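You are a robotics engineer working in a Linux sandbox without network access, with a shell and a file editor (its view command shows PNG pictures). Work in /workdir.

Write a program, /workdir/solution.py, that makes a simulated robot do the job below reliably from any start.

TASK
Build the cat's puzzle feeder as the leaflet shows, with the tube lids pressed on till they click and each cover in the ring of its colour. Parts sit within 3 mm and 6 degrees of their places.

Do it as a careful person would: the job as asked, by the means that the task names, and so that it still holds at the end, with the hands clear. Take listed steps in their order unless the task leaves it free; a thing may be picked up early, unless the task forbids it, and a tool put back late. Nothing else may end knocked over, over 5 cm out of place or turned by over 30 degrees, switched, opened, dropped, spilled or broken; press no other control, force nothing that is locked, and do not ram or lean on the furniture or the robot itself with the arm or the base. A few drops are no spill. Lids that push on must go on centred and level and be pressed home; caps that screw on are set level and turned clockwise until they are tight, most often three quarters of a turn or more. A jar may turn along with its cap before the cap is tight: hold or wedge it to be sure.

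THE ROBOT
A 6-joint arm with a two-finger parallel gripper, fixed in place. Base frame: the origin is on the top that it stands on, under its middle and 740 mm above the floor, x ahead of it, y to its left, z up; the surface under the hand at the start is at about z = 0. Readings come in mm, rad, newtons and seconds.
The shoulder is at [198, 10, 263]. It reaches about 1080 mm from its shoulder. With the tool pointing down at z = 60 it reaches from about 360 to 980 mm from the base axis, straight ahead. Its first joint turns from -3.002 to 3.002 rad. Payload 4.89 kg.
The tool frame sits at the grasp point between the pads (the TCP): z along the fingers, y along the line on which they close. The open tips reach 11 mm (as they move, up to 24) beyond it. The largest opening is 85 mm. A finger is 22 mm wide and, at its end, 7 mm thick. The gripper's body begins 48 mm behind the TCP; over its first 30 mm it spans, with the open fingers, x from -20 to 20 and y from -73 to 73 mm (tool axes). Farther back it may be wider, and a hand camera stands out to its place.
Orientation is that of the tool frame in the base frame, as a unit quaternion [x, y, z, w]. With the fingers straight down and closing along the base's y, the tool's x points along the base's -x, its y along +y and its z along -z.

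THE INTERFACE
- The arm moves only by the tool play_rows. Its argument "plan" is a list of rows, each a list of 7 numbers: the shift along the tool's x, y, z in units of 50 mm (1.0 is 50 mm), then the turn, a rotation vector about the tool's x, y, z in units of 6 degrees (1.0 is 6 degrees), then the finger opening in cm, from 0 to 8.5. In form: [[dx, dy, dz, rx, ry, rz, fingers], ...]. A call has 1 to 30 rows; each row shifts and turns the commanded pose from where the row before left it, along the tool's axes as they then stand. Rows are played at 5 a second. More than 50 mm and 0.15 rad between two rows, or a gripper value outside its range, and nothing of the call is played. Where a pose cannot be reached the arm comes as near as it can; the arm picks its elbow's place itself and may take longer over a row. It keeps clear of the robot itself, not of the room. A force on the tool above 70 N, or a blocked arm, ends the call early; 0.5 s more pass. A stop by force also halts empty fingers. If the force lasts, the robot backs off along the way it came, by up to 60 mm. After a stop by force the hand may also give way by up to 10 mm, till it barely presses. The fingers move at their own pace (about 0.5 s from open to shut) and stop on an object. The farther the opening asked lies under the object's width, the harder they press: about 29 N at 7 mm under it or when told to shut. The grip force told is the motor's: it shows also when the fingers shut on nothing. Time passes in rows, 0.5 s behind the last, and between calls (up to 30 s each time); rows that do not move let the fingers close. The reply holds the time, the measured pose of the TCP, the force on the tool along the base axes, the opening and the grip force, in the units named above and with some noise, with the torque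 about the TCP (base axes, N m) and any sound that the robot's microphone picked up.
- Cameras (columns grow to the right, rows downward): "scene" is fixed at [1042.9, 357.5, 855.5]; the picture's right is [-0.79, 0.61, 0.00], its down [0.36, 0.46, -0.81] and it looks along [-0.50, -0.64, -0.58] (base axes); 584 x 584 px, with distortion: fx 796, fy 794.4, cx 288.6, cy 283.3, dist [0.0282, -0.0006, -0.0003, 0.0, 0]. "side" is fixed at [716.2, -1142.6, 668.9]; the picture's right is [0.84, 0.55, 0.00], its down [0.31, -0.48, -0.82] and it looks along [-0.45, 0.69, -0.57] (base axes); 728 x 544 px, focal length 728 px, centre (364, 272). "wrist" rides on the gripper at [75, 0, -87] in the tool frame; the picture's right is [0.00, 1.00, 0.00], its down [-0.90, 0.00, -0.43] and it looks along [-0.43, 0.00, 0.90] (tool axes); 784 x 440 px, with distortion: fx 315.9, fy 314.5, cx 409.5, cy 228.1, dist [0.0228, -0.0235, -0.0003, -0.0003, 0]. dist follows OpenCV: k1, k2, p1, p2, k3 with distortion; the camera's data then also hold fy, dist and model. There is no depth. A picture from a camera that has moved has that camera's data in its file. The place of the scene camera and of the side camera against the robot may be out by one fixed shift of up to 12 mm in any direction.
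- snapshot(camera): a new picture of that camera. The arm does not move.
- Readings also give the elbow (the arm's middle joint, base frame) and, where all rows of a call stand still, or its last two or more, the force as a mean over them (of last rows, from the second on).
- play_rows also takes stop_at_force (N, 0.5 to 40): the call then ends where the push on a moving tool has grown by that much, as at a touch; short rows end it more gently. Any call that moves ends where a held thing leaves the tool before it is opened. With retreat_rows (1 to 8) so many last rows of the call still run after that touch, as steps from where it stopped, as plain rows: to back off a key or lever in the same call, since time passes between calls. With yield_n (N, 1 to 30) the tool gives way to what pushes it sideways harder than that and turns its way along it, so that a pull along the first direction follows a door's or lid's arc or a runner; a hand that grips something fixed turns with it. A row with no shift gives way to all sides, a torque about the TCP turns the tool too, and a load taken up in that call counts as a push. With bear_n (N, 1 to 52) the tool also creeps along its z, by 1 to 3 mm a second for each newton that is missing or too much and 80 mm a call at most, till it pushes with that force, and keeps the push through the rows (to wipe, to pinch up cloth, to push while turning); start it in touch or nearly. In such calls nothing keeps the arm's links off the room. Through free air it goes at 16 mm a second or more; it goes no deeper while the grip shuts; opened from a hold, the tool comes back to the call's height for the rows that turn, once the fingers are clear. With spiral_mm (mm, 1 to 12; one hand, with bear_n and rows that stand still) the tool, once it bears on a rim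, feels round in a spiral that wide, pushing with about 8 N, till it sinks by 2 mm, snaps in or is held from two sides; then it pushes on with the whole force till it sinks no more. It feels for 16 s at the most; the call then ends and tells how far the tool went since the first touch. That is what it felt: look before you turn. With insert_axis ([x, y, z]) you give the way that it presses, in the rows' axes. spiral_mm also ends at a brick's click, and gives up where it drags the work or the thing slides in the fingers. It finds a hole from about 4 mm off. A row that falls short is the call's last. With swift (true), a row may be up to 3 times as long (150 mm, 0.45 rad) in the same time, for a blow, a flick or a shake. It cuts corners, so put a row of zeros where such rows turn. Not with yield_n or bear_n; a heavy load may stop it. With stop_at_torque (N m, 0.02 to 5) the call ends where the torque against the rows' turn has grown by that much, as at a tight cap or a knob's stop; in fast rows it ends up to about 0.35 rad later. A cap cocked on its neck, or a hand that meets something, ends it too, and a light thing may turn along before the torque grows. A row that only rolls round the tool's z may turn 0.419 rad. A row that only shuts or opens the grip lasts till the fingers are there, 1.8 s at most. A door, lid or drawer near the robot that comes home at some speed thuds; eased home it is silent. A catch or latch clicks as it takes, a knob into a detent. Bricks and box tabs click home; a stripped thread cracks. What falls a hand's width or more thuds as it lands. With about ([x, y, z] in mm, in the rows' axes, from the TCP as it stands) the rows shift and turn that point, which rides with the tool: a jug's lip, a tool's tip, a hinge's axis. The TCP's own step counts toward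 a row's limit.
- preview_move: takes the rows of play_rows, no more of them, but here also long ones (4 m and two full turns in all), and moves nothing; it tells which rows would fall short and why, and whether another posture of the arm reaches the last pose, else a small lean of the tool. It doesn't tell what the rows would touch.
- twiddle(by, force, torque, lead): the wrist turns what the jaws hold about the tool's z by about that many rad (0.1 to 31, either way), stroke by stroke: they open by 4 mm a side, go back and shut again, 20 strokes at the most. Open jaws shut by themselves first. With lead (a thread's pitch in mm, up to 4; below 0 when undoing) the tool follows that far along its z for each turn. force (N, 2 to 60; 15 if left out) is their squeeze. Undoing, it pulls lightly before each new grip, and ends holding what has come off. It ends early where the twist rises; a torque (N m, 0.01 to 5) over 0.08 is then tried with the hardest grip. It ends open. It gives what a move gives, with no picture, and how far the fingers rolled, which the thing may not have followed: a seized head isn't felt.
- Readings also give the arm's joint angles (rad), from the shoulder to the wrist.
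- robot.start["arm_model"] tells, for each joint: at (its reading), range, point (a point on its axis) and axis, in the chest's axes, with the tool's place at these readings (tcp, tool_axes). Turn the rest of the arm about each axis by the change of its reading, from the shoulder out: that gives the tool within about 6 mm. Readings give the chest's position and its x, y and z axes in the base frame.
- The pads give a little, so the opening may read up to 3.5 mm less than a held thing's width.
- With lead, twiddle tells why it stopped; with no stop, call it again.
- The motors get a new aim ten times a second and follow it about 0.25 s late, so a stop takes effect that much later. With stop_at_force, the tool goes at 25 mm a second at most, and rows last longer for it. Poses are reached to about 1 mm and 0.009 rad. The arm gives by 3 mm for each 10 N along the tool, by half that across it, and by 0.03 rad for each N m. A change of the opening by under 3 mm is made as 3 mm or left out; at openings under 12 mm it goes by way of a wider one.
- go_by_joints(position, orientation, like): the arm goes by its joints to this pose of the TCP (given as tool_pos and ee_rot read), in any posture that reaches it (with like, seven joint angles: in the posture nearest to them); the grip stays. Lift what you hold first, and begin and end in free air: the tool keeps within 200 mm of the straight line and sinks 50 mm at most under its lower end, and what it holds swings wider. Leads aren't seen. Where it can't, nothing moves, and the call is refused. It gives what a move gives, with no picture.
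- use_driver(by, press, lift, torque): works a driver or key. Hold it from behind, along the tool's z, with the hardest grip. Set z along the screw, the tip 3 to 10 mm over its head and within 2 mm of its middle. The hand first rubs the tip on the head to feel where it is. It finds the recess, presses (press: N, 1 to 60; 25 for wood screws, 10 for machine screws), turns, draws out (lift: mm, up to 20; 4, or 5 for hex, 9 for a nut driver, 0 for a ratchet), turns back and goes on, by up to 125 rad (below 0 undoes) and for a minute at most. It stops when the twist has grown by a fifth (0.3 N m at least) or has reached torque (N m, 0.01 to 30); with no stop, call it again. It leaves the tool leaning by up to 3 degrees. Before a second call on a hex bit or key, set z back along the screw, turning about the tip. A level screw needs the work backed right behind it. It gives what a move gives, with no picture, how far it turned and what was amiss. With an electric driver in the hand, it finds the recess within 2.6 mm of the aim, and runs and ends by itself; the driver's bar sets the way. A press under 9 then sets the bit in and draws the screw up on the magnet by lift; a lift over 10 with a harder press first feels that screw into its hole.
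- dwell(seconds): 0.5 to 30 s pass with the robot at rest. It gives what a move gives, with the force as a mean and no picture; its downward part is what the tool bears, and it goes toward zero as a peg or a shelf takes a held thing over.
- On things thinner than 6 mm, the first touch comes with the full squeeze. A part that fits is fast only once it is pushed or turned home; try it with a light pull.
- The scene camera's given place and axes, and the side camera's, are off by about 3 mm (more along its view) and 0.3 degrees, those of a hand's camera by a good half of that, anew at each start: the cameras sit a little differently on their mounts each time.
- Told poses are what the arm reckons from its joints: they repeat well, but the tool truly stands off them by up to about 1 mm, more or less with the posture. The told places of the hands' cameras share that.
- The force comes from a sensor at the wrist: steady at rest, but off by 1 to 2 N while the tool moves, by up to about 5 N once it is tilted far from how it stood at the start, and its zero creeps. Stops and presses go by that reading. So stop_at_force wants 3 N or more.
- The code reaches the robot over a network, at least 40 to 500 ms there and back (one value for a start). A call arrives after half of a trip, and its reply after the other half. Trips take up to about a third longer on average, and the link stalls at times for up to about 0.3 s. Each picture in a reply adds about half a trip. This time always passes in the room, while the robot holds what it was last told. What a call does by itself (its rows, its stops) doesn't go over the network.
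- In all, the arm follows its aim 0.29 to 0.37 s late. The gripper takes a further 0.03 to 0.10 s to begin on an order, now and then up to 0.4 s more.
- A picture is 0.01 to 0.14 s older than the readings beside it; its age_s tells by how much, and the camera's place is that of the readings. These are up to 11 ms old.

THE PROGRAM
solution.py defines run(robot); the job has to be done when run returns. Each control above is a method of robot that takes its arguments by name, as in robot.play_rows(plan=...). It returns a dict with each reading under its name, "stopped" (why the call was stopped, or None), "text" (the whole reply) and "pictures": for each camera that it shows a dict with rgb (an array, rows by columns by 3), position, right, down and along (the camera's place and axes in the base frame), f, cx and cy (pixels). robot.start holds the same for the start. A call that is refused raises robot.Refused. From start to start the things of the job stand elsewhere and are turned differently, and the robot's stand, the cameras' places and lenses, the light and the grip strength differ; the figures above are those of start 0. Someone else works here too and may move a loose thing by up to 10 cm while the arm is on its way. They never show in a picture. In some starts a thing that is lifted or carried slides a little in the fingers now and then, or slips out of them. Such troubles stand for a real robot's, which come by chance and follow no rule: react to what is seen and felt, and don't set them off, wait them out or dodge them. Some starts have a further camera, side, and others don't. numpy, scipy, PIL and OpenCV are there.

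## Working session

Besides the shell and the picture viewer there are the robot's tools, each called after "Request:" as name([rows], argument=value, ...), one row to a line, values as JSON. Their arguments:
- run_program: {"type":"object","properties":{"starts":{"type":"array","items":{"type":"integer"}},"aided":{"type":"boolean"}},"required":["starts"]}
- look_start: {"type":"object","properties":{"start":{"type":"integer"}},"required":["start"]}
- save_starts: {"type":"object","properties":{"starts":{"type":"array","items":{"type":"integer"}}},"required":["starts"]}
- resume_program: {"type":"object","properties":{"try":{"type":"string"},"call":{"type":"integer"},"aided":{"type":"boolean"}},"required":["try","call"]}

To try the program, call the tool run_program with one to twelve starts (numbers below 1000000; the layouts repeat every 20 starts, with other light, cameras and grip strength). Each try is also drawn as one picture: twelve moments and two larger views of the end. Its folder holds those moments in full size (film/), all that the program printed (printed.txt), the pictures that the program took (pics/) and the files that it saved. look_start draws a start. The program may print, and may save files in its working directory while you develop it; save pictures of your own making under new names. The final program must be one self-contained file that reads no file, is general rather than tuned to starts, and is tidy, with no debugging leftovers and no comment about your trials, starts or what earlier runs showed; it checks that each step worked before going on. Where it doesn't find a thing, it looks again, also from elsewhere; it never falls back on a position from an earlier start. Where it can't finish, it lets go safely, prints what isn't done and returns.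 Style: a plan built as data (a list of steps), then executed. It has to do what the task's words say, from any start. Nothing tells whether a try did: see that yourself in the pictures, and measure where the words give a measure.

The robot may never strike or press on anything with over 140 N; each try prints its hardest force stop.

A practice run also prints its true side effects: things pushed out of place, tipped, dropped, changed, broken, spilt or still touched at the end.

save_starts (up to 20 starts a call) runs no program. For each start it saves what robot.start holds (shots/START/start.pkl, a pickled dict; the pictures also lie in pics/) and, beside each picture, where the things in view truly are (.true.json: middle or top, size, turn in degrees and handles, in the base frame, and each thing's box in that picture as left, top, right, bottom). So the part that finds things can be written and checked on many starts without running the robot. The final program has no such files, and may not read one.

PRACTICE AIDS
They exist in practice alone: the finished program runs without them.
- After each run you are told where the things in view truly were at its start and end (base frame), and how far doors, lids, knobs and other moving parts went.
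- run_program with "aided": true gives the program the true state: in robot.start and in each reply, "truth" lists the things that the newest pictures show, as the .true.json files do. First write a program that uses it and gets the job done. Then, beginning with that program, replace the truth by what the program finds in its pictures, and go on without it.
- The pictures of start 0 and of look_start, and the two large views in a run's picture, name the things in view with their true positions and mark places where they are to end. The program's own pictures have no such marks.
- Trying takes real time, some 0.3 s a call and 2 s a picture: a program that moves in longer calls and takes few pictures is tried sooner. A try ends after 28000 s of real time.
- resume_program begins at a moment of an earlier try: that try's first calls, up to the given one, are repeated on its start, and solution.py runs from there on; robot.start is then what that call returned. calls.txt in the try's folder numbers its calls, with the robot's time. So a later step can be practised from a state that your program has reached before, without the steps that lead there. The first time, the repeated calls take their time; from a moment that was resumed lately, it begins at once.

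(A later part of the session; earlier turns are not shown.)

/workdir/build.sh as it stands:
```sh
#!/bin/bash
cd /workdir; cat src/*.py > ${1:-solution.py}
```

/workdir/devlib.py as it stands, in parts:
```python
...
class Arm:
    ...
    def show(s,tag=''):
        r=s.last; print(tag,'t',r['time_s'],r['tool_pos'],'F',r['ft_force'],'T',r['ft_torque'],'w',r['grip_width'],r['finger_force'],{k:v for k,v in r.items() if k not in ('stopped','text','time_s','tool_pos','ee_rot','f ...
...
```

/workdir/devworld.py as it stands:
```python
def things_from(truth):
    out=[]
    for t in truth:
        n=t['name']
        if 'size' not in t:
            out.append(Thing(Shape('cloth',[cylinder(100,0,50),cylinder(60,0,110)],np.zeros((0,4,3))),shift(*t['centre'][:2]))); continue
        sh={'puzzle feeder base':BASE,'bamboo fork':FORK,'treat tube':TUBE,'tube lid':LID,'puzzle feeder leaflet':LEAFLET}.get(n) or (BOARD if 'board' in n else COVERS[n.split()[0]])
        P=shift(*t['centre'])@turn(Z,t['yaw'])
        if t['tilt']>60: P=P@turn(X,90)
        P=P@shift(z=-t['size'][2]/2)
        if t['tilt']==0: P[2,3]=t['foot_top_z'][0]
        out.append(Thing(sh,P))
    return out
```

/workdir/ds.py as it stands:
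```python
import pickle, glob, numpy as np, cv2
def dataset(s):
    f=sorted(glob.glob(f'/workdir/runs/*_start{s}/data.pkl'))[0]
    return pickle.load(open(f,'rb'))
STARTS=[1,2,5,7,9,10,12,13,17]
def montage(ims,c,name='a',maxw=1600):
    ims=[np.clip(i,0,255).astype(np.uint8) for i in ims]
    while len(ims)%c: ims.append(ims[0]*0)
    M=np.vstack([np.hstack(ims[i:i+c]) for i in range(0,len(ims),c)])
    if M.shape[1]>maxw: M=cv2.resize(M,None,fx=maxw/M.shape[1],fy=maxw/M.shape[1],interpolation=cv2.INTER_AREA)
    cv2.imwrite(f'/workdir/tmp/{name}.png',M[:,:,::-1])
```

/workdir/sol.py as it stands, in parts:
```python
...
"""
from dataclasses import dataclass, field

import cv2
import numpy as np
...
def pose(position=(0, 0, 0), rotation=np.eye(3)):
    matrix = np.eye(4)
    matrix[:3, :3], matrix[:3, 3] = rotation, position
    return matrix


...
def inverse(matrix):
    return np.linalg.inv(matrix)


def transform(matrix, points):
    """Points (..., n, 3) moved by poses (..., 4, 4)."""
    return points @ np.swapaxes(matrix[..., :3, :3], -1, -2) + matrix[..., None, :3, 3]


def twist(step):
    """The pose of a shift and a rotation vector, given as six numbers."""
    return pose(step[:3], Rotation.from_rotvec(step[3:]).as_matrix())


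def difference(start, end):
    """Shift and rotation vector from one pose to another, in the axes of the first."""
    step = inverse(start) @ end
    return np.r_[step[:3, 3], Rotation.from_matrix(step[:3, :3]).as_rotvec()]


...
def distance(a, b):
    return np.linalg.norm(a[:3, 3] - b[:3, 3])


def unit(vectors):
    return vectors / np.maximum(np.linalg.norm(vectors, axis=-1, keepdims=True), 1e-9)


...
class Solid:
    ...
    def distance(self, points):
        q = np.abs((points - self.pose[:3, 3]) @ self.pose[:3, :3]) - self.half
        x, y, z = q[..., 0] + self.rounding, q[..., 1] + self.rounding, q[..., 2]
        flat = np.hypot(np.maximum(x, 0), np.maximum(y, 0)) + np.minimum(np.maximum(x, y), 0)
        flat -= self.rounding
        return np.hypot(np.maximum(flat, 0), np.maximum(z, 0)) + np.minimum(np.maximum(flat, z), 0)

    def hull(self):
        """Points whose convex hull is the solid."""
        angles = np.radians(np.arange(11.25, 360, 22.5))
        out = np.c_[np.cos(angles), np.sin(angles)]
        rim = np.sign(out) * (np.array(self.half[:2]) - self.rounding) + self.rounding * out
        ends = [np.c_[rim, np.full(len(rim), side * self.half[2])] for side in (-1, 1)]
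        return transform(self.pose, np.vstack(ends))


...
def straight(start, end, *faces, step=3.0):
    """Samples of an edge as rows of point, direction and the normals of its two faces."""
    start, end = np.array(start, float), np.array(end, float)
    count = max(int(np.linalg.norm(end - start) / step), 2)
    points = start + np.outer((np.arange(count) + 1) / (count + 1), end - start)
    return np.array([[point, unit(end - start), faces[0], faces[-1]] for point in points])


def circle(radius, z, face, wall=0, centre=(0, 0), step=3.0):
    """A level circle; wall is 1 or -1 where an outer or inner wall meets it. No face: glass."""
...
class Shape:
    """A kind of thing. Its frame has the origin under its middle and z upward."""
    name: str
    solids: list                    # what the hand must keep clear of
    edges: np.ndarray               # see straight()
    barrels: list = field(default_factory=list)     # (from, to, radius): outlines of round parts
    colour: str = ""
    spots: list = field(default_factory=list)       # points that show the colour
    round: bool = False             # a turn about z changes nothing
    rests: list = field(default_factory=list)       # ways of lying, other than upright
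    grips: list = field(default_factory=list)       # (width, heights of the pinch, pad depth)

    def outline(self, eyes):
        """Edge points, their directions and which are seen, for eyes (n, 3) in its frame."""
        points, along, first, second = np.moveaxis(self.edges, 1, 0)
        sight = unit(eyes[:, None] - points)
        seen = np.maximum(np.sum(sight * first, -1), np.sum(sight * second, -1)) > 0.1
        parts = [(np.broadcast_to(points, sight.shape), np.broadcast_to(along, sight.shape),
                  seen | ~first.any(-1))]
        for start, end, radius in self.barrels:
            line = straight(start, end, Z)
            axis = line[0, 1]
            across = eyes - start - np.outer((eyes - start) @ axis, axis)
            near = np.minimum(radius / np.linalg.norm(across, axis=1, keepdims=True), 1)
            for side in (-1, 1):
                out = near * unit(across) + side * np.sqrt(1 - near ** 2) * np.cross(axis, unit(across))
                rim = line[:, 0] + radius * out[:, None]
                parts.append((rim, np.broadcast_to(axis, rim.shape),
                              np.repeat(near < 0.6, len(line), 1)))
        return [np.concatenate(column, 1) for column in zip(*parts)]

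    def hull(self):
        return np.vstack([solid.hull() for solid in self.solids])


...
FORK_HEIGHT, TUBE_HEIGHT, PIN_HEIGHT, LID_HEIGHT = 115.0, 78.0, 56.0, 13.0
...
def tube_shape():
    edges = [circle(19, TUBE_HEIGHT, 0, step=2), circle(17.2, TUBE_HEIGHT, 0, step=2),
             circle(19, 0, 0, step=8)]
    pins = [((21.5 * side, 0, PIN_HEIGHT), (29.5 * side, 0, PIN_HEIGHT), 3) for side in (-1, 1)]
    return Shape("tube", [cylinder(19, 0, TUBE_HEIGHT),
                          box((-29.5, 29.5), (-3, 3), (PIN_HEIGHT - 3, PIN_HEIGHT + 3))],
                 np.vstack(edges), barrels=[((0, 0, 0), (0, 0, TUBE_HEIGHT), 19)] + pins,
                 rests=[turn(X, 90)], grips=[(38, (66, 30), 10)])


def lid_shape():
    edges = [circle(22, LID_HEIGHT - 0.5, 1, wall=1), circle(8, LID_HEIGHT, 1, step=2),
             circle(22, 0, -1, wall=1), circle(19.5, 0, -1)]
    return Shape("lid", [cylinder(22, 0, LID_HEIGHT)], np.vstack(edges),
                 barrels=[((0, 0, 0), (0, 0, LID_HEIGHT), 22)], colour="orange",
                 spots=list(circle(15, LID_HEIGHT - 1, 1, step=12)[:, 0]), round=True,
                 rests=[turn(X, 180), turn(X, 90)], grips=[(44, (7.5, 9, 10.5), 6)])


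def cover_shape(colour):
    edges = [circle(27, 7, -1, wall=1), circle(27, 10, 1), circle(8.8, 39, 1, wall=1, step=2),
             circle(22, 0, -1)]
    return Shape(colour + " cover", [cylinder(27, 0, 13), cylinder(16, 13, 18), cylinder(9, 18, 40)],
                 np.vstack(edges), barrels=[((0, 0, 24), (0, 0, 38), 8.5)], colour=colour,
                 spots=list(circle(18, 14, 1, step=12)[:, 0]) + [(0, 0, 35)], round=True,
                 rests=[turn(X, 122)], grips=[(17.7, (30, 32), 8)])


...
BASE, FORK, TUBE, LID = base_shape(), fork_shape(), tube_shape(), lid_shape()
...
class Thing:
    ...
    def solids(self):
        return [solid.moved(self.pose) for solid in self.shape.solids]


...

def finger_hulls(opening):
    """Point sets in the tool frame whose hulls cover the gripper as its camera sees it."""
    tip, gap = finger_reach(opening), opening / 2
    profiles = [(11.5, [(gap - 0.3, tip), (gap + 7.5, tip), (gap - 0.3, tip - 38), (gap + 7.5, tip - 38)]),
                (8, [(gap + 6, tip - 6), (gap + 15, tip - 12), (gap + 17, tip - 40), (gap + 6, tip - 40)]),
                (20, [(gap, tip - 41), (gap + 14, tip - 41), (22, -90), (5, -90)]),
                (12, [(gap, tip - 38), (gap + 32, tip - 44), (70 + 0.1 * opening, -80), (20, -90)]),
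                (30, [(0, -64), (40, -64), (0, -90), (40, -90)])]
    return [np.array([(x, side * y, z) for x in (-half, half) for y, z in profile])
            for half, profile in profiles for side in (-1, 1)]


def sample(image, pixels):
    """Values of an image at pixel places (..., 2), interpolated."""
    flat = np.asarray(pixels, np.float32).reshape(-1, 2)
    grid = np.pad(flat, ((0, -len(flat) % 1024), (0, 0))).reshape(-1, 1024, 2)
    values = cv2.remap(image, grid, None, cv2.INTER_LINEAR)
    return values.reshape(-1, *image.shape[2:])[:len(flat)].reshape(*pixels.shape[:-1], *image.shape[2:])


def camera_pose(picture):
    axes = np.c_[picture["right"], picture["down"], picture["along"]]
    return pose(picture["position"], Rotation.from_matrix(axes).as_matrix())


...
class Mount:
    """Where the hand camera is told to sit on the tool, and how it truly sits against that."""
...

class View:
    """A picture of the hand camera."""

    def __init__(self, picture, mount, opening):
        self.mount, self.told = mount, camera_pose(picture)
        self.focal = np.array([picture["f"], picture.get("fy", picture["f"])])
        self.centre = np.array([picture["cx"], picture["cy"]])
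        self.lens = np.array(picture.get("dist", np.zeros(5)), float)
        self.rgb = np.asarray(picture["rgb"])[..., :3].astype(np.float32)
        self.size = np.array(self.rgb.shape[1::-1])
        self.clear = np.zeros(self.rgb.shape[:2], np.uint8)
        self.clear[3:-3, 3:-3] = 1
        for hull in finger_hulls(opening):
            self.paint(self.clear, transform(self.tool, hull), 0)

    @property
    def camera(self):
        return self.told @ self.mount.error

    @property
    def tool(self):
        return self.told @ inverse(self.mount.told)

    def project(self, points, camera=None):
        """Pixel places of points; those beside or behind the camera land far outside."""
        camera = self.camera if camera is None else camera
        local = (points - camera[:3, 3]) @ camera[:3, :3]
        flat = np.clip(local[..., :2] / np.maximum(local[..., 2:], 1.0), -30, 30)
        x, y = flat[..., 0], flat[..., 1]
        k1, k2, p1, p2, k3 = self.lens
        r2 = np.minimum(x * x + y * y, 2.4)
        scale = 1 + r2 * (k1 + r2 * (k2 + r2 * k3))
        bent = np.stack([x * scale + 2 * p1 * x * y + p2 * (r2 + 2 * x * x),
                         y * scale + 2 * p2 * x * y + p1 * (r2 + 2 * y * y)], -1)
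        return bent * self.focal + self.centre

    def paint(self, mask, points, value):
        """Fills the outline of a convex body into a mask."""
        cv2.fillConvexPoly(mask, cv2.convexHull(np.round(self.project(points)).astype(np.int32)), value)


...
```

View /workdir/tmp/a.png

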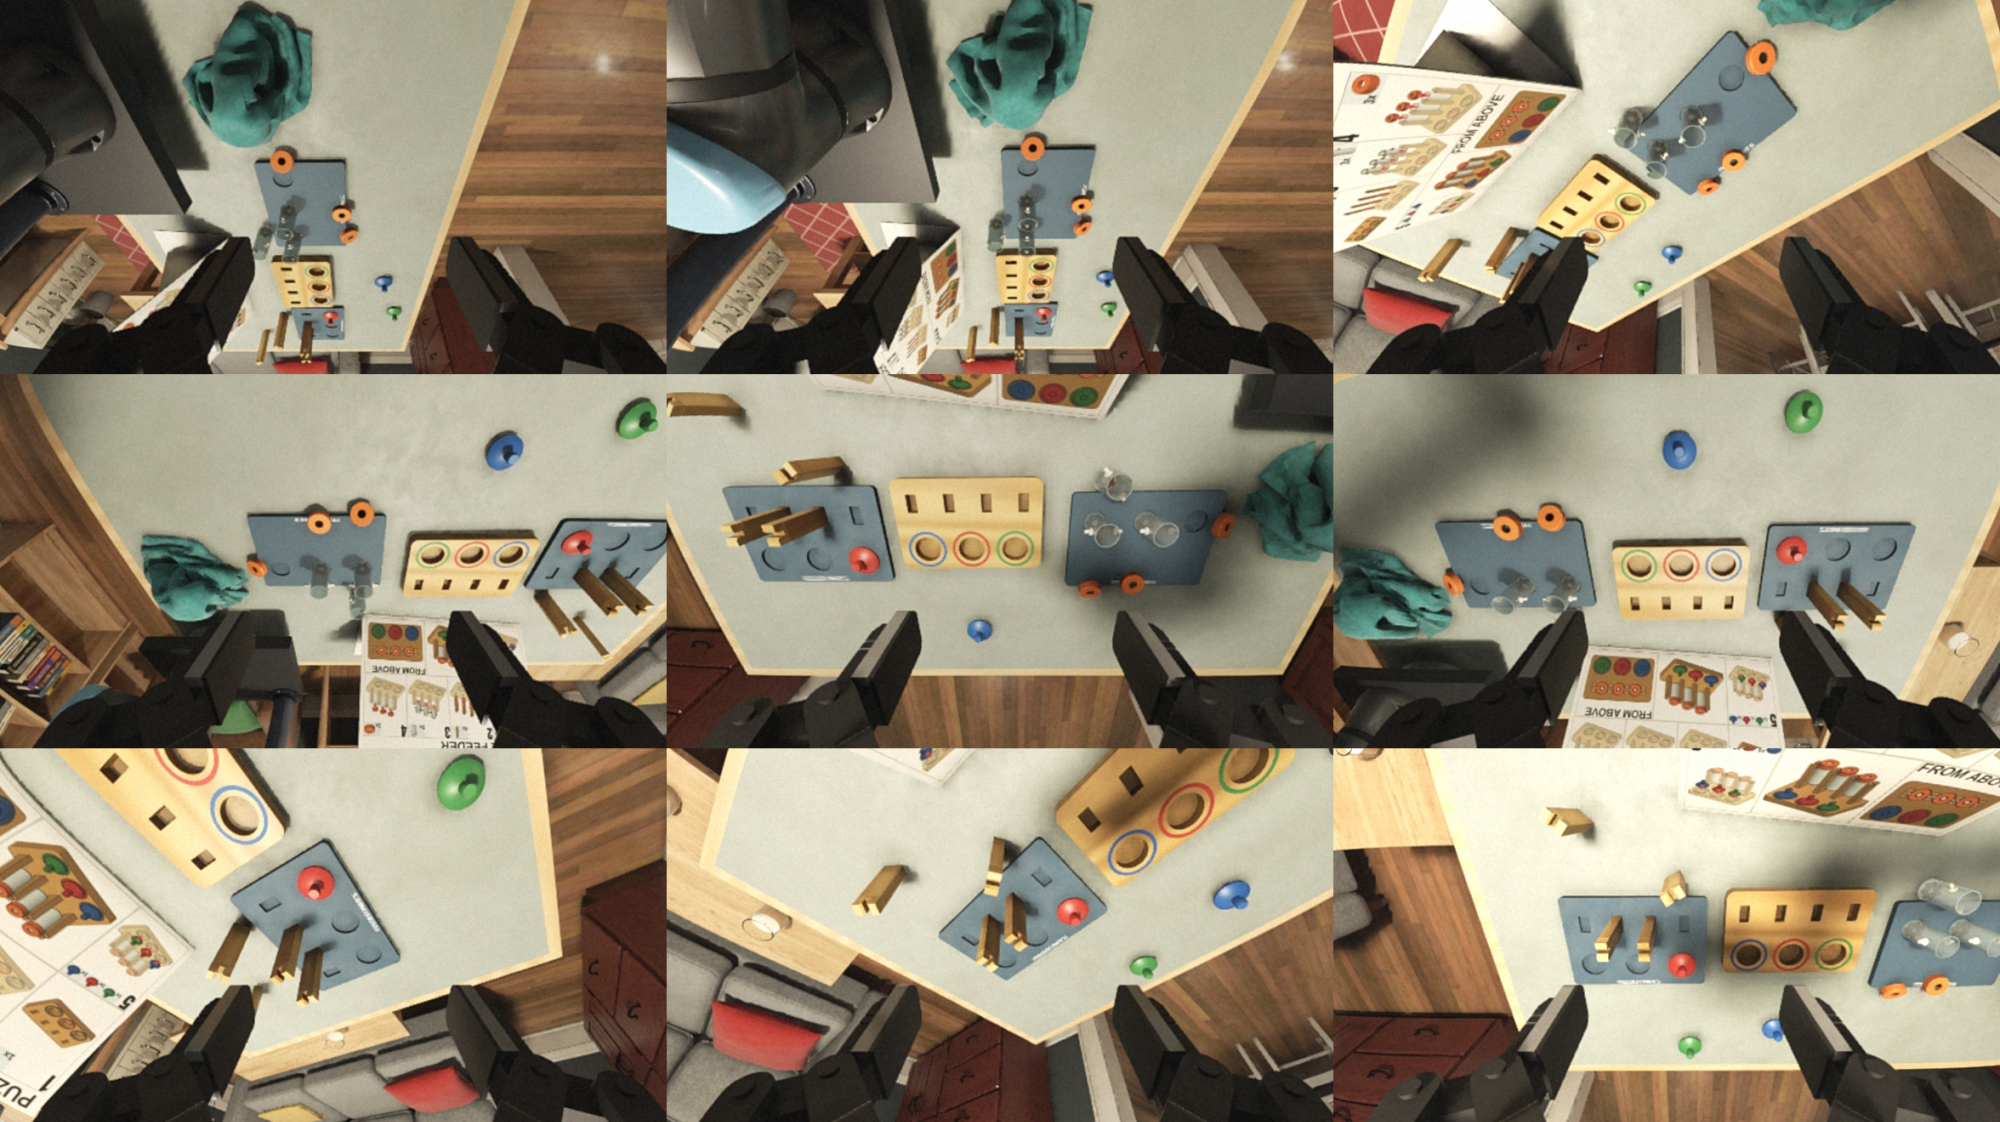

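```bash
cd /workdir && ./build.sh sol.py && cat >> ds.py <<'EOF'
import sol
from sol import *
exec(open('/workdir/devworld.py').read())
def views_of(D,mount=None):
    st=D['start']
    if mount is None:
        tool=pose(st['tool_pos'],Rotation.from_quat(st['ee_rot']).as_matrix())
        mount=Mount(inverse(tool)@camera_pose(st['pictures']['wrist']))
    V=[]
    for l in D['log']:
        v=View(l['pic'],mount,l['last']['grip_width']); v.tag=l['tag']; V.append(v)
    return V,mount
def crop(v,c,half=60,scale=3):
    p=v.project(np.asarray(c,float)[None])[0]
    M=np.array([[scale,0,-(p[0]-half)*scale],[0,scale,-(p[1]-half)*scale]])
    return cv2.warpAffine(v.rgb,M,(2*half*scale,2*half*scale),flags=cv2.INTER_CUBIC),M
def overlay(im,M,v,shape,P,col=(0,255,255)):
    eye=transform(inverse(P),v.camera[None,:3,3])
    pts,al,seen=shape.outline(eye)
    px=v.project(transform(P,pts[0][seen[0]]))
    px=px@M[:,:2].T+M[:,2]
    im=np.clip(im,0,255).astype(np.uint8).copy()
    for x,y in px:
        if 0<=x<im.shape[1] and 0<=y<im.shape[0]: cv2.circle(im,(int(x*16),int(y*16)),14,col,-1,cv2.LINE_AA,4)
    return im
EOF
python3 -c "
from ds import *
D=dataset(2); V,m=views_of(D); T=things_from(D['truth'])
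ims=[]
for v in V:
    if v.tag!='survey' and T[v.tag].shape is not BASE:
        t=T[v.tag]; c=transform(t.pose,t.shape.hull()); c=(c.max(0)+c.min(0))/2
        im,M=crop(v,c,half=70,scale=2); ims.append(im)
montage(ims,7,maxw=2000)
"
```

```text
(no output)
```

View /workdir/tmp/a.png

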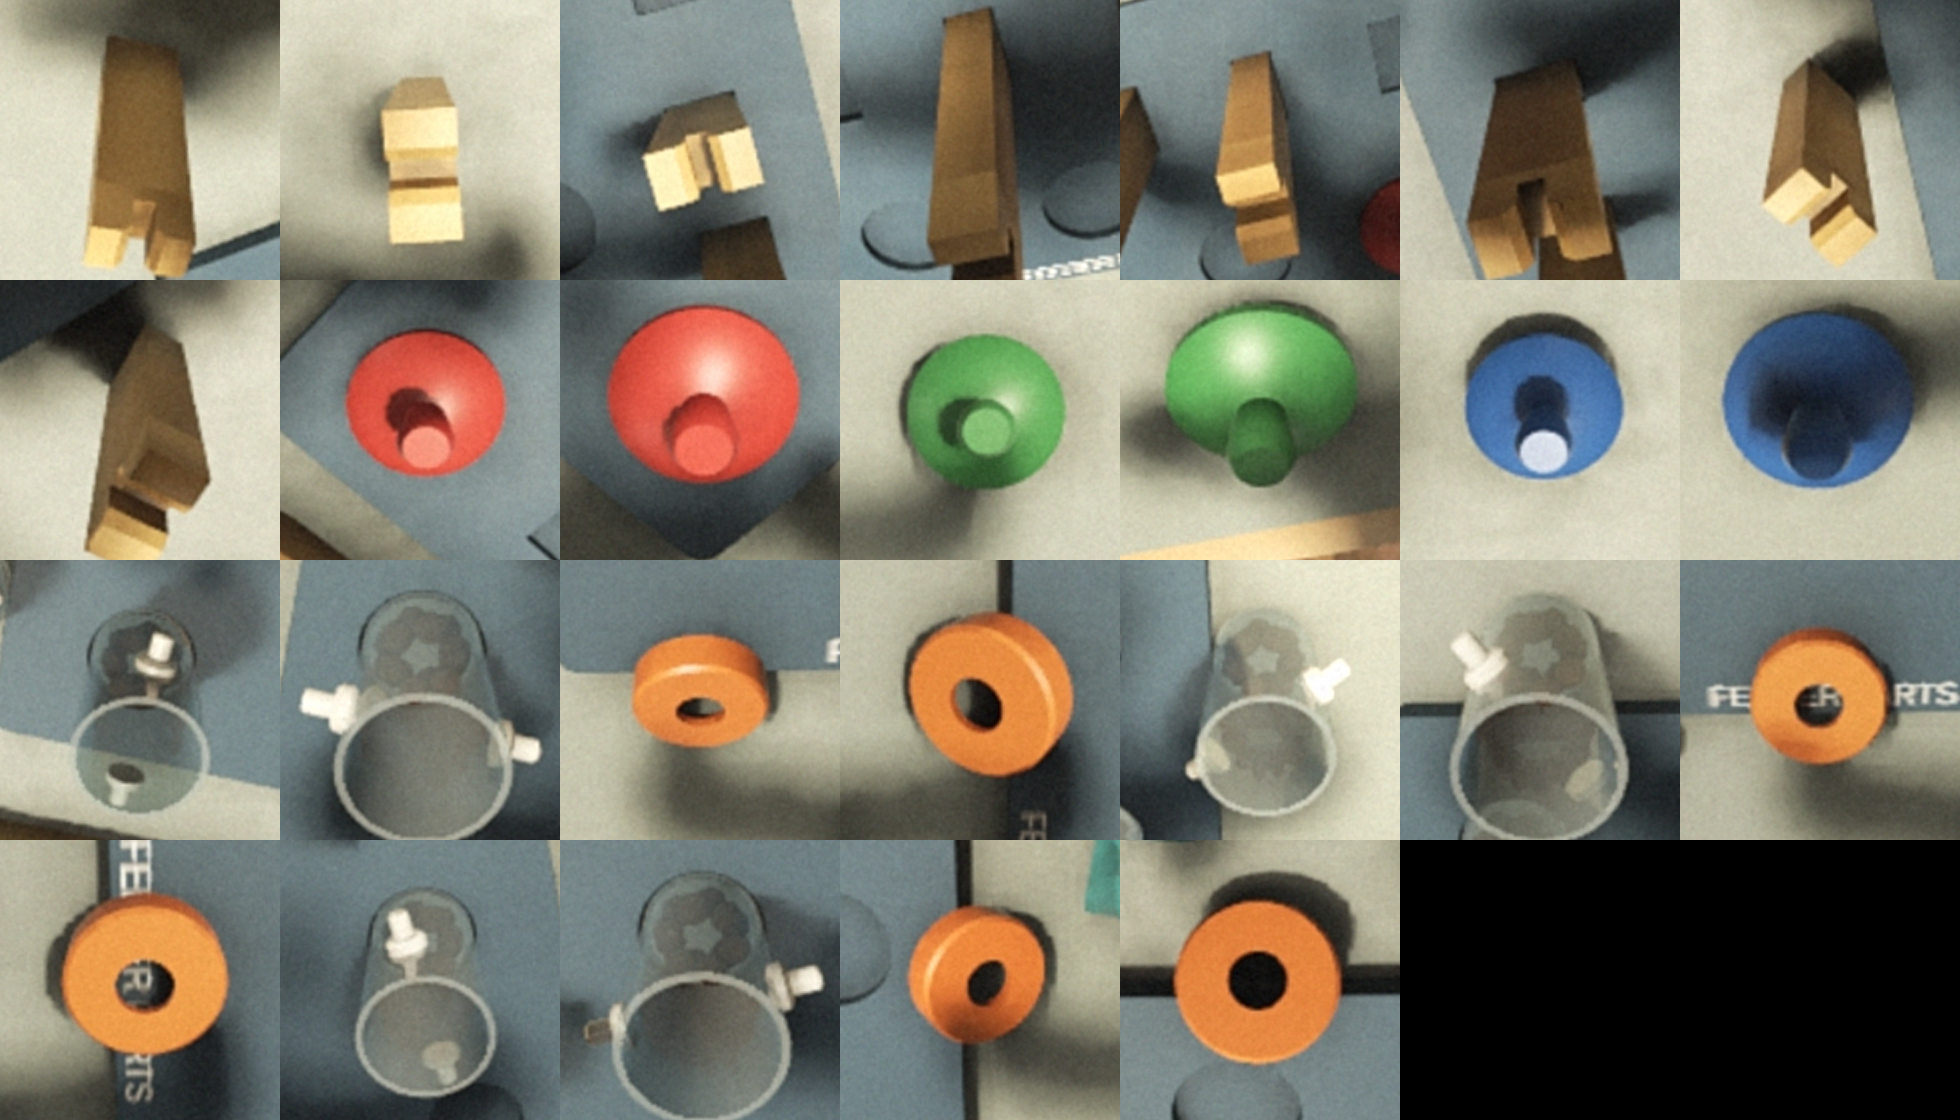

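```bash
cd /workdir && python3 - <<'EOF'
import re
s=open('src/30_view.py').read()
i=s.index('class View:')
s=s[:i]+'''class View:
    """A picture of the hand camera, freed of its lens's distortion."""

    def __init__(self, picture, mount, opening):
        self.mount, self.told = mount, camera_pose(picture)
        self.lens = np.array([[picture["f"], 0, picture["cx"]],
                              [0, picture.get("fy", picture["f"]), picture["cy"]], [0, 0, 1]])
        raw = np.asarray(picture["rgb"])[..., :3].astype(np.float32)
        source, _ = cv2.initUndistortRectifyMap(self.lens, np.array(picture.get("dist", np.zeros(5))),
                                                None, self.lens, raw.shape[1::-1], cv2.CV_32FC2)
        self.rgb = cv2.remap(raw, source, None, cv2.INTER_CUBIC)
        self.smooth = cv2.GaussianBlur(self.rgb, (0, 0), 0.7)
        self.clear = np.all((source > 4) & (source < np.array(raw.shape[1::-1]) - 5), -1).astype(np.float32)
        for hull in finger_hulls(opening):
            outline = cv2.convexHull(np.round(self.project(transform(self.tool, hull))).astype(np.int32))
            cv2.fillConvexPoly(self.clear, outline, 0)
        self.fields = {}

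    @property
    def camera(self):
        return self.told @ self.mount.error

    @property
    def tool(self):
        return self.told @ inverse(self.mount.told)

    def project(self, points):
        """Pixel places of points; those beside or behind the camera land far outside."""
        local = transform(inverse(self.camera), points) @ self.lens.T
        return np.clip(local[..., :2] / np.maximum(local[..., 2:], 1.0), -9000, 9000)

    def shows(self, points):
        return sample(self.clear, self.project(points)) > 0.99

    @cached_property
    def gradients(self):
        return [cv2.Sobel(self.smooth, cv2.CV_32F, dx, 1 - dx, scale=1 / 8) for dx in (1, 0)]

    @cached_property
    def grain(self):
        """The gradient that noise alone makes."""
        gx, gy = self.gradients
        return max(float(np.median(np.sqrt(np.sum(gx * gx + gy * gy, -1))[self.clear > 0])), 0.8)

    def edges(self, blur):
        """The direction of edges as a doubled angle, of length 1 on a plain edge; then the mask."""
        if blur not in self.fields:
            gx, gy = self.gradients
            xx, yy, xy = np.sum(gx * gx, -1), np.sum(gy * gy, -1), np.sum(gx * gy, -1)
            doubled = np.dstack([yy - xx, -2 * xy]) / (xx + yy + (2.5 * self.grain) ** 2)[..., None]
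            self.fields[blur] = np.dstack([cv2.GaussianBlur(doubled, (0, 0), blur), self.clear])
        return self.fields[blur]

    def colour(self, name):
        """How much each pixel has the named colour, from 0 to 1; then the mask."""
        if name not in self.fields:
            hue, saturation, value = cv2.split(cv2.cvtColor(self.smooth / 255, cv2.COLOR_RGB2HSV))
            middle, span, least, most = COLOURS[name]
            off = np.abs((hue - middle + 180) % 360 - 180)
            share = np.minimum.reduce([(span - off) / 6, (saturation - least) / 0.1,
                                       (most - saturation) / 0.1, (value - 0.1) / 0.05])
            self.fields[name] = np.dstack([np.clip(share + 0.5, 0, 1), self.clear])
        return self.fields[name]
'''
s=s.replace('def finger_hulls','''# hue and its span in degrees, least and most saturation
COLOURS = {"orange": (24, 14, 0.5, 2), "wood": (40, 18, 0.28, 2), "red": (0, 14, 0.45, 2),
           "green": (120, 32, 0.35, 2), "blue": (218, 18, 0.55, 2), "teal": (175, 18, 0.4, 2),
           "slate": (205, 35, 0.12, 0.6), "white": (0, 200, -1, 0.25)}


def finger_hulls''',1)
open('src/30_view.py','w').write(s)
s=open('src/10_head.py').read()
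s=s.replace("from dataclasses import dataclass, field\n","from dataclasses import dataclass, field\nfrom functools import cached_property\n")
s=s.replace('''    def hull(self):
        """Points whose''','''    def hides(self, points, eye):
        """Which points it hides from an eye."""
        toward, gone = unit(eye - points), np.full(len(points), 1.5)
        for _ in range(10):
            gap = self.distance(points + gone[:, None] * toward)
            gone = np.minimum(gone + np.maximum(gap, 0), np.linalg.norm(eye - points, axis=1))
        return gap < 0.7

    def hull(self):
        """Points whose''')
open('src/10_head.py','w').write(s)
EOF
cat > src/40_fit.py <<'EOF'


# ---------------------------------------------------------------- fitting shapes to pictures

def drawn(view, poses, points, along):
    """Pixel places and directions in a view of edge samples (n, m, 3) of a shape at n poses."""
    matrix = (view.lens @ (inverse(view.camera) @ poses)[:, :3]).astype(np.float32)
    place = transform(matrix, points)
    ahead = along @ np.swapaxes(matrix[:, :, :3], 1, 2)
    pixels = place[..., :2] / np.maximum(place[..., 2:], 1.0)
    return pixels, ahead[..., :2] - pixels * ahead[..., 2:]


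def eyes_of(view, poses):
    return np.einsum("nji,nj->ni", poses[:, :3, :3], view.camera[:3, 3] - poses[:, :3, 3])


def edge_match(view, pixels, directions, blur):
    """For edge samples: how well the picture has such an edge there, and whether it shows the place."""
    found = sample(view.edges(blur), pixels)
    dx, dy = directions[..., 0], directions[..., 1]
    match = (found[..., 0] * (dx * dx - dy * dy) + found[..., 1] * 2 * dx * dy) / (dx * dx + dy * dy + 1e-6)
    return match, found[..., 2] > 0.99


def unhidden(shape, place, view, others):
    """Which edge samples of a shape no other solid hides."""
    points = transform(place, shape.outline(eyes_of(view, place[None]))[0][0])
    eye, middle = view.camera[:3, 3], points.mean(0)
    size = np.linalg.norm(points - middle, axis=1).max()
    free = np.ones(len(points), bool)
    for solid in others:
        if solid.distance(np.linspace(middle, eye, 24)).min() < size + 10:
            free &= ~solid.hides(points, eye)
    return free


def edge_offsets(view, pixels, normals, reach):
    """How far along each normal the likeliest edge lies, in pixels, and how plain it is."""
    steps = np.arange(-np.ceil(reach) - 1, np.ceil(reach) + 1.1, 0.5)
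    places = pixels[:, None] + steps[:, None] * normals[:, None]
    gx, gy = (sample(gradient, places) for gradient in view.gradients)
    nx, ny = normals[:, 0, None, None], normals[:, 1, None, None]
    across, along = np.sum((gx * nx + gy * ny) ** 2, -1), np.sum((gy * nx - gx * ny) ** 2, -1)
    strength = np.sqrt(across)
    plain = np.maximum(across - 3 * along, 0) / (across + (3 * view.grain) ** 2)
    peak = (strength[:, 1:-1] >= strength[:, :-2]) & (strength[:, 1:-1] > strength[:, 2:])
    peak &= sample(view.clear, places)[:, 1:-1] > 0.99
    best = 1 + np.argmax(peak * plain[:, 1:-1] * np.exp(-(steps[1:-1] / reach) ** 2), 1)
    rows = np.arange(len(pixels))
    before, at, after = (strength[rows, np.clip(best + i, 0, len(steps) - 1)] for i in (-2, 0, 2))
    finer = np.clip(0.5 * (after - before) / np.maximum(2 * at - before - after, 1e-3), -0.5, 0.5)
    return steps[best] + finer, plain[rows, best] * peak[rows, best - 1]


def edge_equations(shape, place, view, free, reach):
    """Offsets of the edges, their weights, and how they change with the shape's and camera's pose."""
    points, along, seen = shape.outline(eyes_of(view, place[None]))
    pixels, directions = drawn(view, place[None], points, along)
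    used = seen[0] & free & (sample(view.clear, pixels[0]) > 0.99)
    if not used.any():
        return np.zeros(0), np.zeros(0), np.zeros((0, 12))
    points, pixels = points[0, used], pixels[0, used]
    normals = unit(directions[0, used] @ np.array([[0, 1], [-1, 0]]))
    offsets, plain = edge_offsets(view, pixels, normals, reach)
    relative = inverse(view.camera) @ place
    local = transform(relative, points)
    pull = np.c_[normals, -np.sum(normals * pixels, 1)] @ view.lens / local[:, 2:]
    own = pull @ relative[:3, :3]
    weights = plain / (1 + (offsets / (0.35 * reach)) ** 2)
    return offsets, weights, np.c_[own, np.cross(points, own), -pull, -np.cross(local, pull)]


def fit(shape, start, views, freedom, others=(), reaches=(6, 4, 3, 2, 2, 1.5, 1.5), mount=None):
    """The pose near start at which a shape's edges lie on those of the views.

    freedom tells how far it may be from start: mm along its axes, then degrees about them.
    With a mount, the camera's true seat on the hand is fitted too.
    """
    spread = np.r_[freedom[:3], np.radians(freedom[3:]), [2.0] * 3, [0.005] * 3]
    count = 12 if mount else 6
    place = start
    free = [unhidden(shape, start, view, others) for view in views]
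    for reach in reaches:
        offsets, weights, slopes = (np.concatenate(column) for column in zip(
            *[edge_equations(shape, place, view, mask, reach) for view, mask in zip(views, free)]))
        weighted = slopes[:, :count].T * weights / (0.8 * reach) ** 2
        gone = np.r_[difference(start, place), difference(pose(), mount.error) if mount else []]
        step = np.linalg.solve(weighted @ slopes[:, :count] + np.diag(spread[:count] ** -2),
                               weighted @ offsets - gone / spread[:count] ** 2)
        place = place @ twist(step[:6])
        if mount:
            mount.error = mount.error @ twist(step[6:])
    return place


def support(shape, place, view, others=(), blur=0.6):
    """The share of a shape's edges that a view bears out, and the share that it could show."""
    points, along, seen = shape.outline(eyes_of(view, place[None]))
    match, shown = edge_match(view, *drawn(view, place[None], points, along), blur)
    used = (seen & shown)[0] & unhidden(shape, place, view, others)
    return float(match[0, used].sum() / max(used.sum(), 1)), used.sum() / max(seen.sum(), 1)
EOF
python3 - <<'EOF'
s=open('/workdir/src/20_shapes.py').read()
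old=s[s.index('        points, along, first, second = np.moveaxis'):s.index('    def hull(self):\n        return np.vstack([solid')]
new='''        eyes = eyes.astype(np.float32)
        points, along, *faces = np.moveaxis(self.edges.astype(np.float32), 1, 0)
        facing = np.maximum(*(eyes @ face.T - np.sum(points * face, 1) for face in faces))
        seen = (facing > 0.08 * np.linalg.norm(eyes, axis=1, keepdims=True)) | ~faces[0].any(1)
        size = (len(eyes), len(points), 3)
        parts = [(np.broadcast_to(points, size), np.broadcast_to(along, size), seen)]
        for line, radius in self.barrels:
            line, axis = line[:, 0].astype(np.float32), line[0, 1].astype(np.float32)
            across = eyes - line[0] - np.outer((eyes - line[0]) @ axis, axis)
            near = np.minimum(radius / np.linalg.norm(across, axis=1, keepdims=True), 1)
            for side in (-1, 1):
                out = near * unit(across) + side * np.sqrt(1 - near ** 2) * np.cross(axis, unit(across))
                rim = line + radius * out[:, None]
                parts.append((rim, np.broadcast_to(axis, rim.shape),
                              np.repeat(near < 0.6, len(line), 1)))
        return [np.concatenate(column, 1) for column in zip(*parts)]

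'''
s=s.replace(old,new)
s=s.replace("# (from, to, radius): outlines of round parts","# (axis samples, radius): outlines of round parts")
s=s.replace("pins = [((21.5 * side, 0, PIN_HEIGHT), (29.5 * side, 0, PIN_HEIGHT), 3) for side in (-1, 1)]","pins = [(straight((22.5 * side, 0, PIN_HEIGHT), (29.5 * side, 0, PIN_HEIGHT), Z, step=1), 3)\n            for side in (-1, 1)]")
s=s.replace("barrels=[((0, 0, 0), (0, 0, TUBE_HEIGHT), 19)]","barrels=[(straight((0, 0, 0), (0, 0, TUBE_HEIGHT), Z, step=5), 19)]")
s=s.replace("barrels=[((0, 0, 0), (0, 0, LID_HEIGHT), 22)]","barrels=[(straight((0, 0, 0), (0, 0, LID_HEIGHT), Z), 22)]")
s=s.replace("barrels=[((0, 0, 24), (0, 0, 38), 8.5)]","barrels=[(straight((0, 0, 24), (0, 0, 38), Z), 8.5)]")
open('/workdir/src/20_shapes.py','w').write(s)
EOF
./build.sh sol.py && cat > t1.py <<'EOF'
from ds import *
import time
np.set_printoptions(precision=2,suppress=True,linewidth=160)
for s in STARTS:
    D=dataset(s); V,m=views_of(D); T=things_from(D['truth'])
    ib=[i for i,t in enumerate(T) if t.shape is BASE][0]; b=T[ib]
    others=[x for t in T if t is not b for x in t.solids()]
    res=[]
    for vs in ([v for v in V if v.tag==ib],[v for v in V if v.tag=='survey'],V):
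        m.error=pose(); t0=time.time()
        P=fit(BASE,b.pose,vs,(10,10,.3,.1,.1,5),others,reaches=(5,4,3,3,2,2,1.5,1.5,1.5),mount=m)
        e=difference(pose(),m.error); d=difference(b.pose,P)
        r=[edge_equations(BASE,P,v,unhidden(BASE,P,v,others),1.5) for v in vs]
        o=np.concatenate([x[0] for x in r]); w=np.concatenate([x[1] for x in r])
        print(s,len(vs),'mount',e[:3],np.degrees(e[3:]),'base',d[:3],np.degrees(d[3:]),'rms %.2f'%np.sqrt((w*o*o).sum()/w.sum()),'grain %.1f'%vs[0].grain,'%.1fs'%(time.time()-t0))
EOF
python3 t1.py
```

```text
1 4 mount [0.12 0.71 2.66] [-0.27 -0.    0.2 ] base [ 0.7  -1.24  0.05] [-0.13 -0.1  -0.06] rms 0.26 grain 2.0 0.1s
1 9 mount [-0.37 -0.65  2.61] [-0.42  0.23 -0.18] base [ 0.97 -1.42 -0.33] [ 0.01 -0.02  0.41] rms 0.35 grain 2.4 0.3s
1 39 mount [-0.9   0.28  2.99] [-0.32  0.24 -0.17] base [ 0.61 -1.32 -0.21] [-0.13 -0.    0.37] rms 0.37 grain 2.4 0.8s
2 4 mount [-0.19  0.23  2.14] [-0.1 -0.1  0.2] base [-1.13  0.94  0.03] [-0.09  0.   -0.63] rms 0.27 grain 2.6 0.1s
2 9 mount [-0.7  -0.14  2.43] [-0.15  0.06  0.07] base [-1.15  1.01 -0.3 ] [-0.    0.   -0.41] rms 0.29 grain 2.9 0.2s
2 39 mount [-0.75 -0.16  2.8 ] [-0.13  0.04  0.07] base [-1.13  0.96 -0.6 ] [-0.07  0.02 -0.48] rms 0.30 grain 2.9 0.8s
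5 4 mount [ 0.28  0.52 -2.77] [-0.16  0.18 -0.26] base [-0.59 -0.75 -0.06] [-0.08 -0.    0.31] rms 0.25 grain 1.8 0.1s
5 9 mount [ 2.33  0.26 -2.28] [-0.22 -0.08 -0.01] base [-0.39 -0.68 -0.3 ] [ 0.   -0.02  0.04] rms 0.27 grain 1.8 0.2s
5 39 mount [ 0.8   0.13 -1.96] [-0.21  0.04  0.05] base [-0.53 -0.68 -0.6 ] [-0.15 -0.01 -0.01] rms 0.29 grain 1.8 0.8s
7 4 mount [ 0.25 -1.66 -1.76] [-0.04 -0.09  0.12] base [-0.73  0.05 -0.01] [-0.05  0.08 -0.45] rms 0.27 grain 1.9 0.1s
7 9 mount [ 0.08 -1.08 -1.58] [-0.05  0.01 -0.03] base [-1.01  0.38 -0.18] [ 0.04  0.04 -0.22] rms 0.32 grain 2.2 0.3s
7 38 mount [-0.17 -1.96 -1.44] [-0.11  0.01 -0.01] base [-0.75  0.21 -0.21] [-0.03  0.04 -0.28] rms 0.35 grain 2.2 1.0s
9 4 mount [-1.86  0.7   0.92] [-0.06  0.11 -0.19] base [0.02 0.27 0.  ] [-0.08 -0.06 -0.27] rms 0.23 grain 2.0 0.1s
9 9 mount [-1.08  0.23  1.2 ] [-0.16  0.07 -0.15] base [ 0.25  0.74 -0.22] [ 0.04 -0.04 -0.31] rms 0.26 grain 2.2 0.2s
9 39 mount [-1.78  0.22  1.64] [-0.13  0.1  -0.13] base [ 0.08  0.42 -0.54] [-0.05 -0.04 -0.33] rms 0.29 grain 2.2 0.8s
10 4 mount [-0.08  1.17 -4.87] [ 0.15  0.07 -0.03] base [-0.74  1.25 -0.11] [ 0.   -0.03  0.1 ] rms 0.23 grain 2.1 0.1s
10 9 mount [ 0.71  0.6  -4.57] [ 0.02 -0.05  0.05] base [-0.48  1.78 -0.35] [ 0.05 -0.01  0.03] rms 0.27 grain 2.5 0.3s
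10 39 mount [ 0.33  0.54 -4.16] [ 0.04 -0.02  0.08] base [-0.61  1.42 -0.61] [ 0.    0.02 -0.03] rms 0.29 grain 2.5 0.8s
12 4 mount [-0.08 -0.74 -0.77] [ 0.01  0.02 -0.17] base [ 0.67  0.62 -0.01] [-0.01 -0.02  0.74] rms 0.22 grain 1.2 0.1s
12 9 mount [ 0.47 -0.41 -0.23] [ 0.   -0.1   0.06] base [ 0.7   1.18 -0.11] [0.03 0.   0.51] rms 0.29 grain 1.9 0.2s
12 39 mount [ 0.52 -1.17 -0.05] [-0.05 -0.12  0.09] base [ 0.66  0.72 -0.44] [-0.   -0.06  0.45] rms 0.30 grain 1.9 0.8s
13 4 mount [0.21 1.77 2.97] [ 0.18  0.2  -0.17] base [ 0.09  1.01 -0.57] [-0.01 -0.11  0.11] rms 0.27 grain 1.9 0.1s
13 9 mount [1.99 0.53 2.95] [-0.05 -0.05 -0.12] base [ 0.45  1.63 -0.4 ] [ 0.06 -0.04  0.02] rms 0.32 grain 2.1 0.2s
13 39 mount [0.67 0.69 3.71] [-0.01  0.06 -0.07] base [ 0.17  1.2  -0.97] [-0.05 -0.05 -0.01] rms 0.35 grain 2.1 0.8s
17 4 mount [1.31 0.63 0.24] [-0.21  0.07  0.16] base [-1.01  0.13 -0.  ] [-0.03  0.09 -0.51] rms 0.25 grain 2.4 0.1s
17 9 mount [0.8  0.8  0.43] [-0.2   0.24  0.1 ] base [-1.06  0.11 -0.19] [-0.    0.05 -0.37] rms 0.28 grain 2.8 0.2s
17 39 mount [0.44 0.49 0.6 ] [-0.23  0.25  0.11] base [-1.04  0.12 -0.14] [-0.14  0.04 -0.41] rms 0.31 grain 2.8 0.7s
```

```bash
cd /workdir && cat >> ds.py <<'EOF'
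np.set_printoptions(precision=2,suppress=True,linewidth=170)
def calibrated(s):
    D=dataset(s); V,m=views_of(D); T=things_from(D['truth'])
    b=[t for t in T if t.shape is BASE][0]
    others=[x for t in T if t is not b for x in t.solids()]
    b.pose=fit(BASE,b.pose,V,(10,10,.1,.05,.05,5),others,reaches=(5,4,3,3,2,2,1.5,1.5,1.5),mount=m)
    return D,V,m,T
def middle(t):
    c=transform(t.pose,t.shape.hull()); return (c.max(0)+c.min(0))/2
EOF
cat > t2.py <<'EOF'
from ds import *
import sys
ims=[]
for s in (9,12):
    D,V,m,T=calibrated(s); done=set()
    for i,t in enumerate(T):
        vs=[v for v in V if v.tag==i]
        key=t.shape.name.split()[-1]
        if not vs or t.shape is BASE or key in done or D['truth'][i]['tilt']>0: continue
        done.add(key)
        others=[x for u in T if u is not t for x in u.solids()]
        P=fit(t.shape,t.pose,vs,(5,5,.1,.1,.1,5),others)
        print(s,t.shape.name,difference(t.pose,P))
        for v in vs:
            im,M=crop(v,middle(t)+[0,0,20 if key in('fork','tube') else 0],half=62,scale=4); ims.append(overlay(im,M,v,t.shape,P))
montage(ims,4,maxw=2000)
EOF
python3 t2.py
```

```text
9 fork [ 0.35  0.   -0.05  0.   -0.    0.  ]
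9 tube [ 0.06 -0.94  0.02 -0.   -0.    0.  ]
9 blue cover [ 0.1 -0.3 -0.  -0.   0.  -0. ]
9 lid [ 0.25 -0.24 -0.04 -0.   -0.   -0.  ]
12 fork [-0.18 -1.04  0.04 -0.   -0.   -0.  ]
12 tube [ 0.    0.89  0.08  0.   -0.    0.  ]
12 blue cover [-0.18  0.99  0.03  0.    0.   -0.  ]
12 lid [ 0.38 -0.44 -0.03 -0.    0.    0.  ]
```

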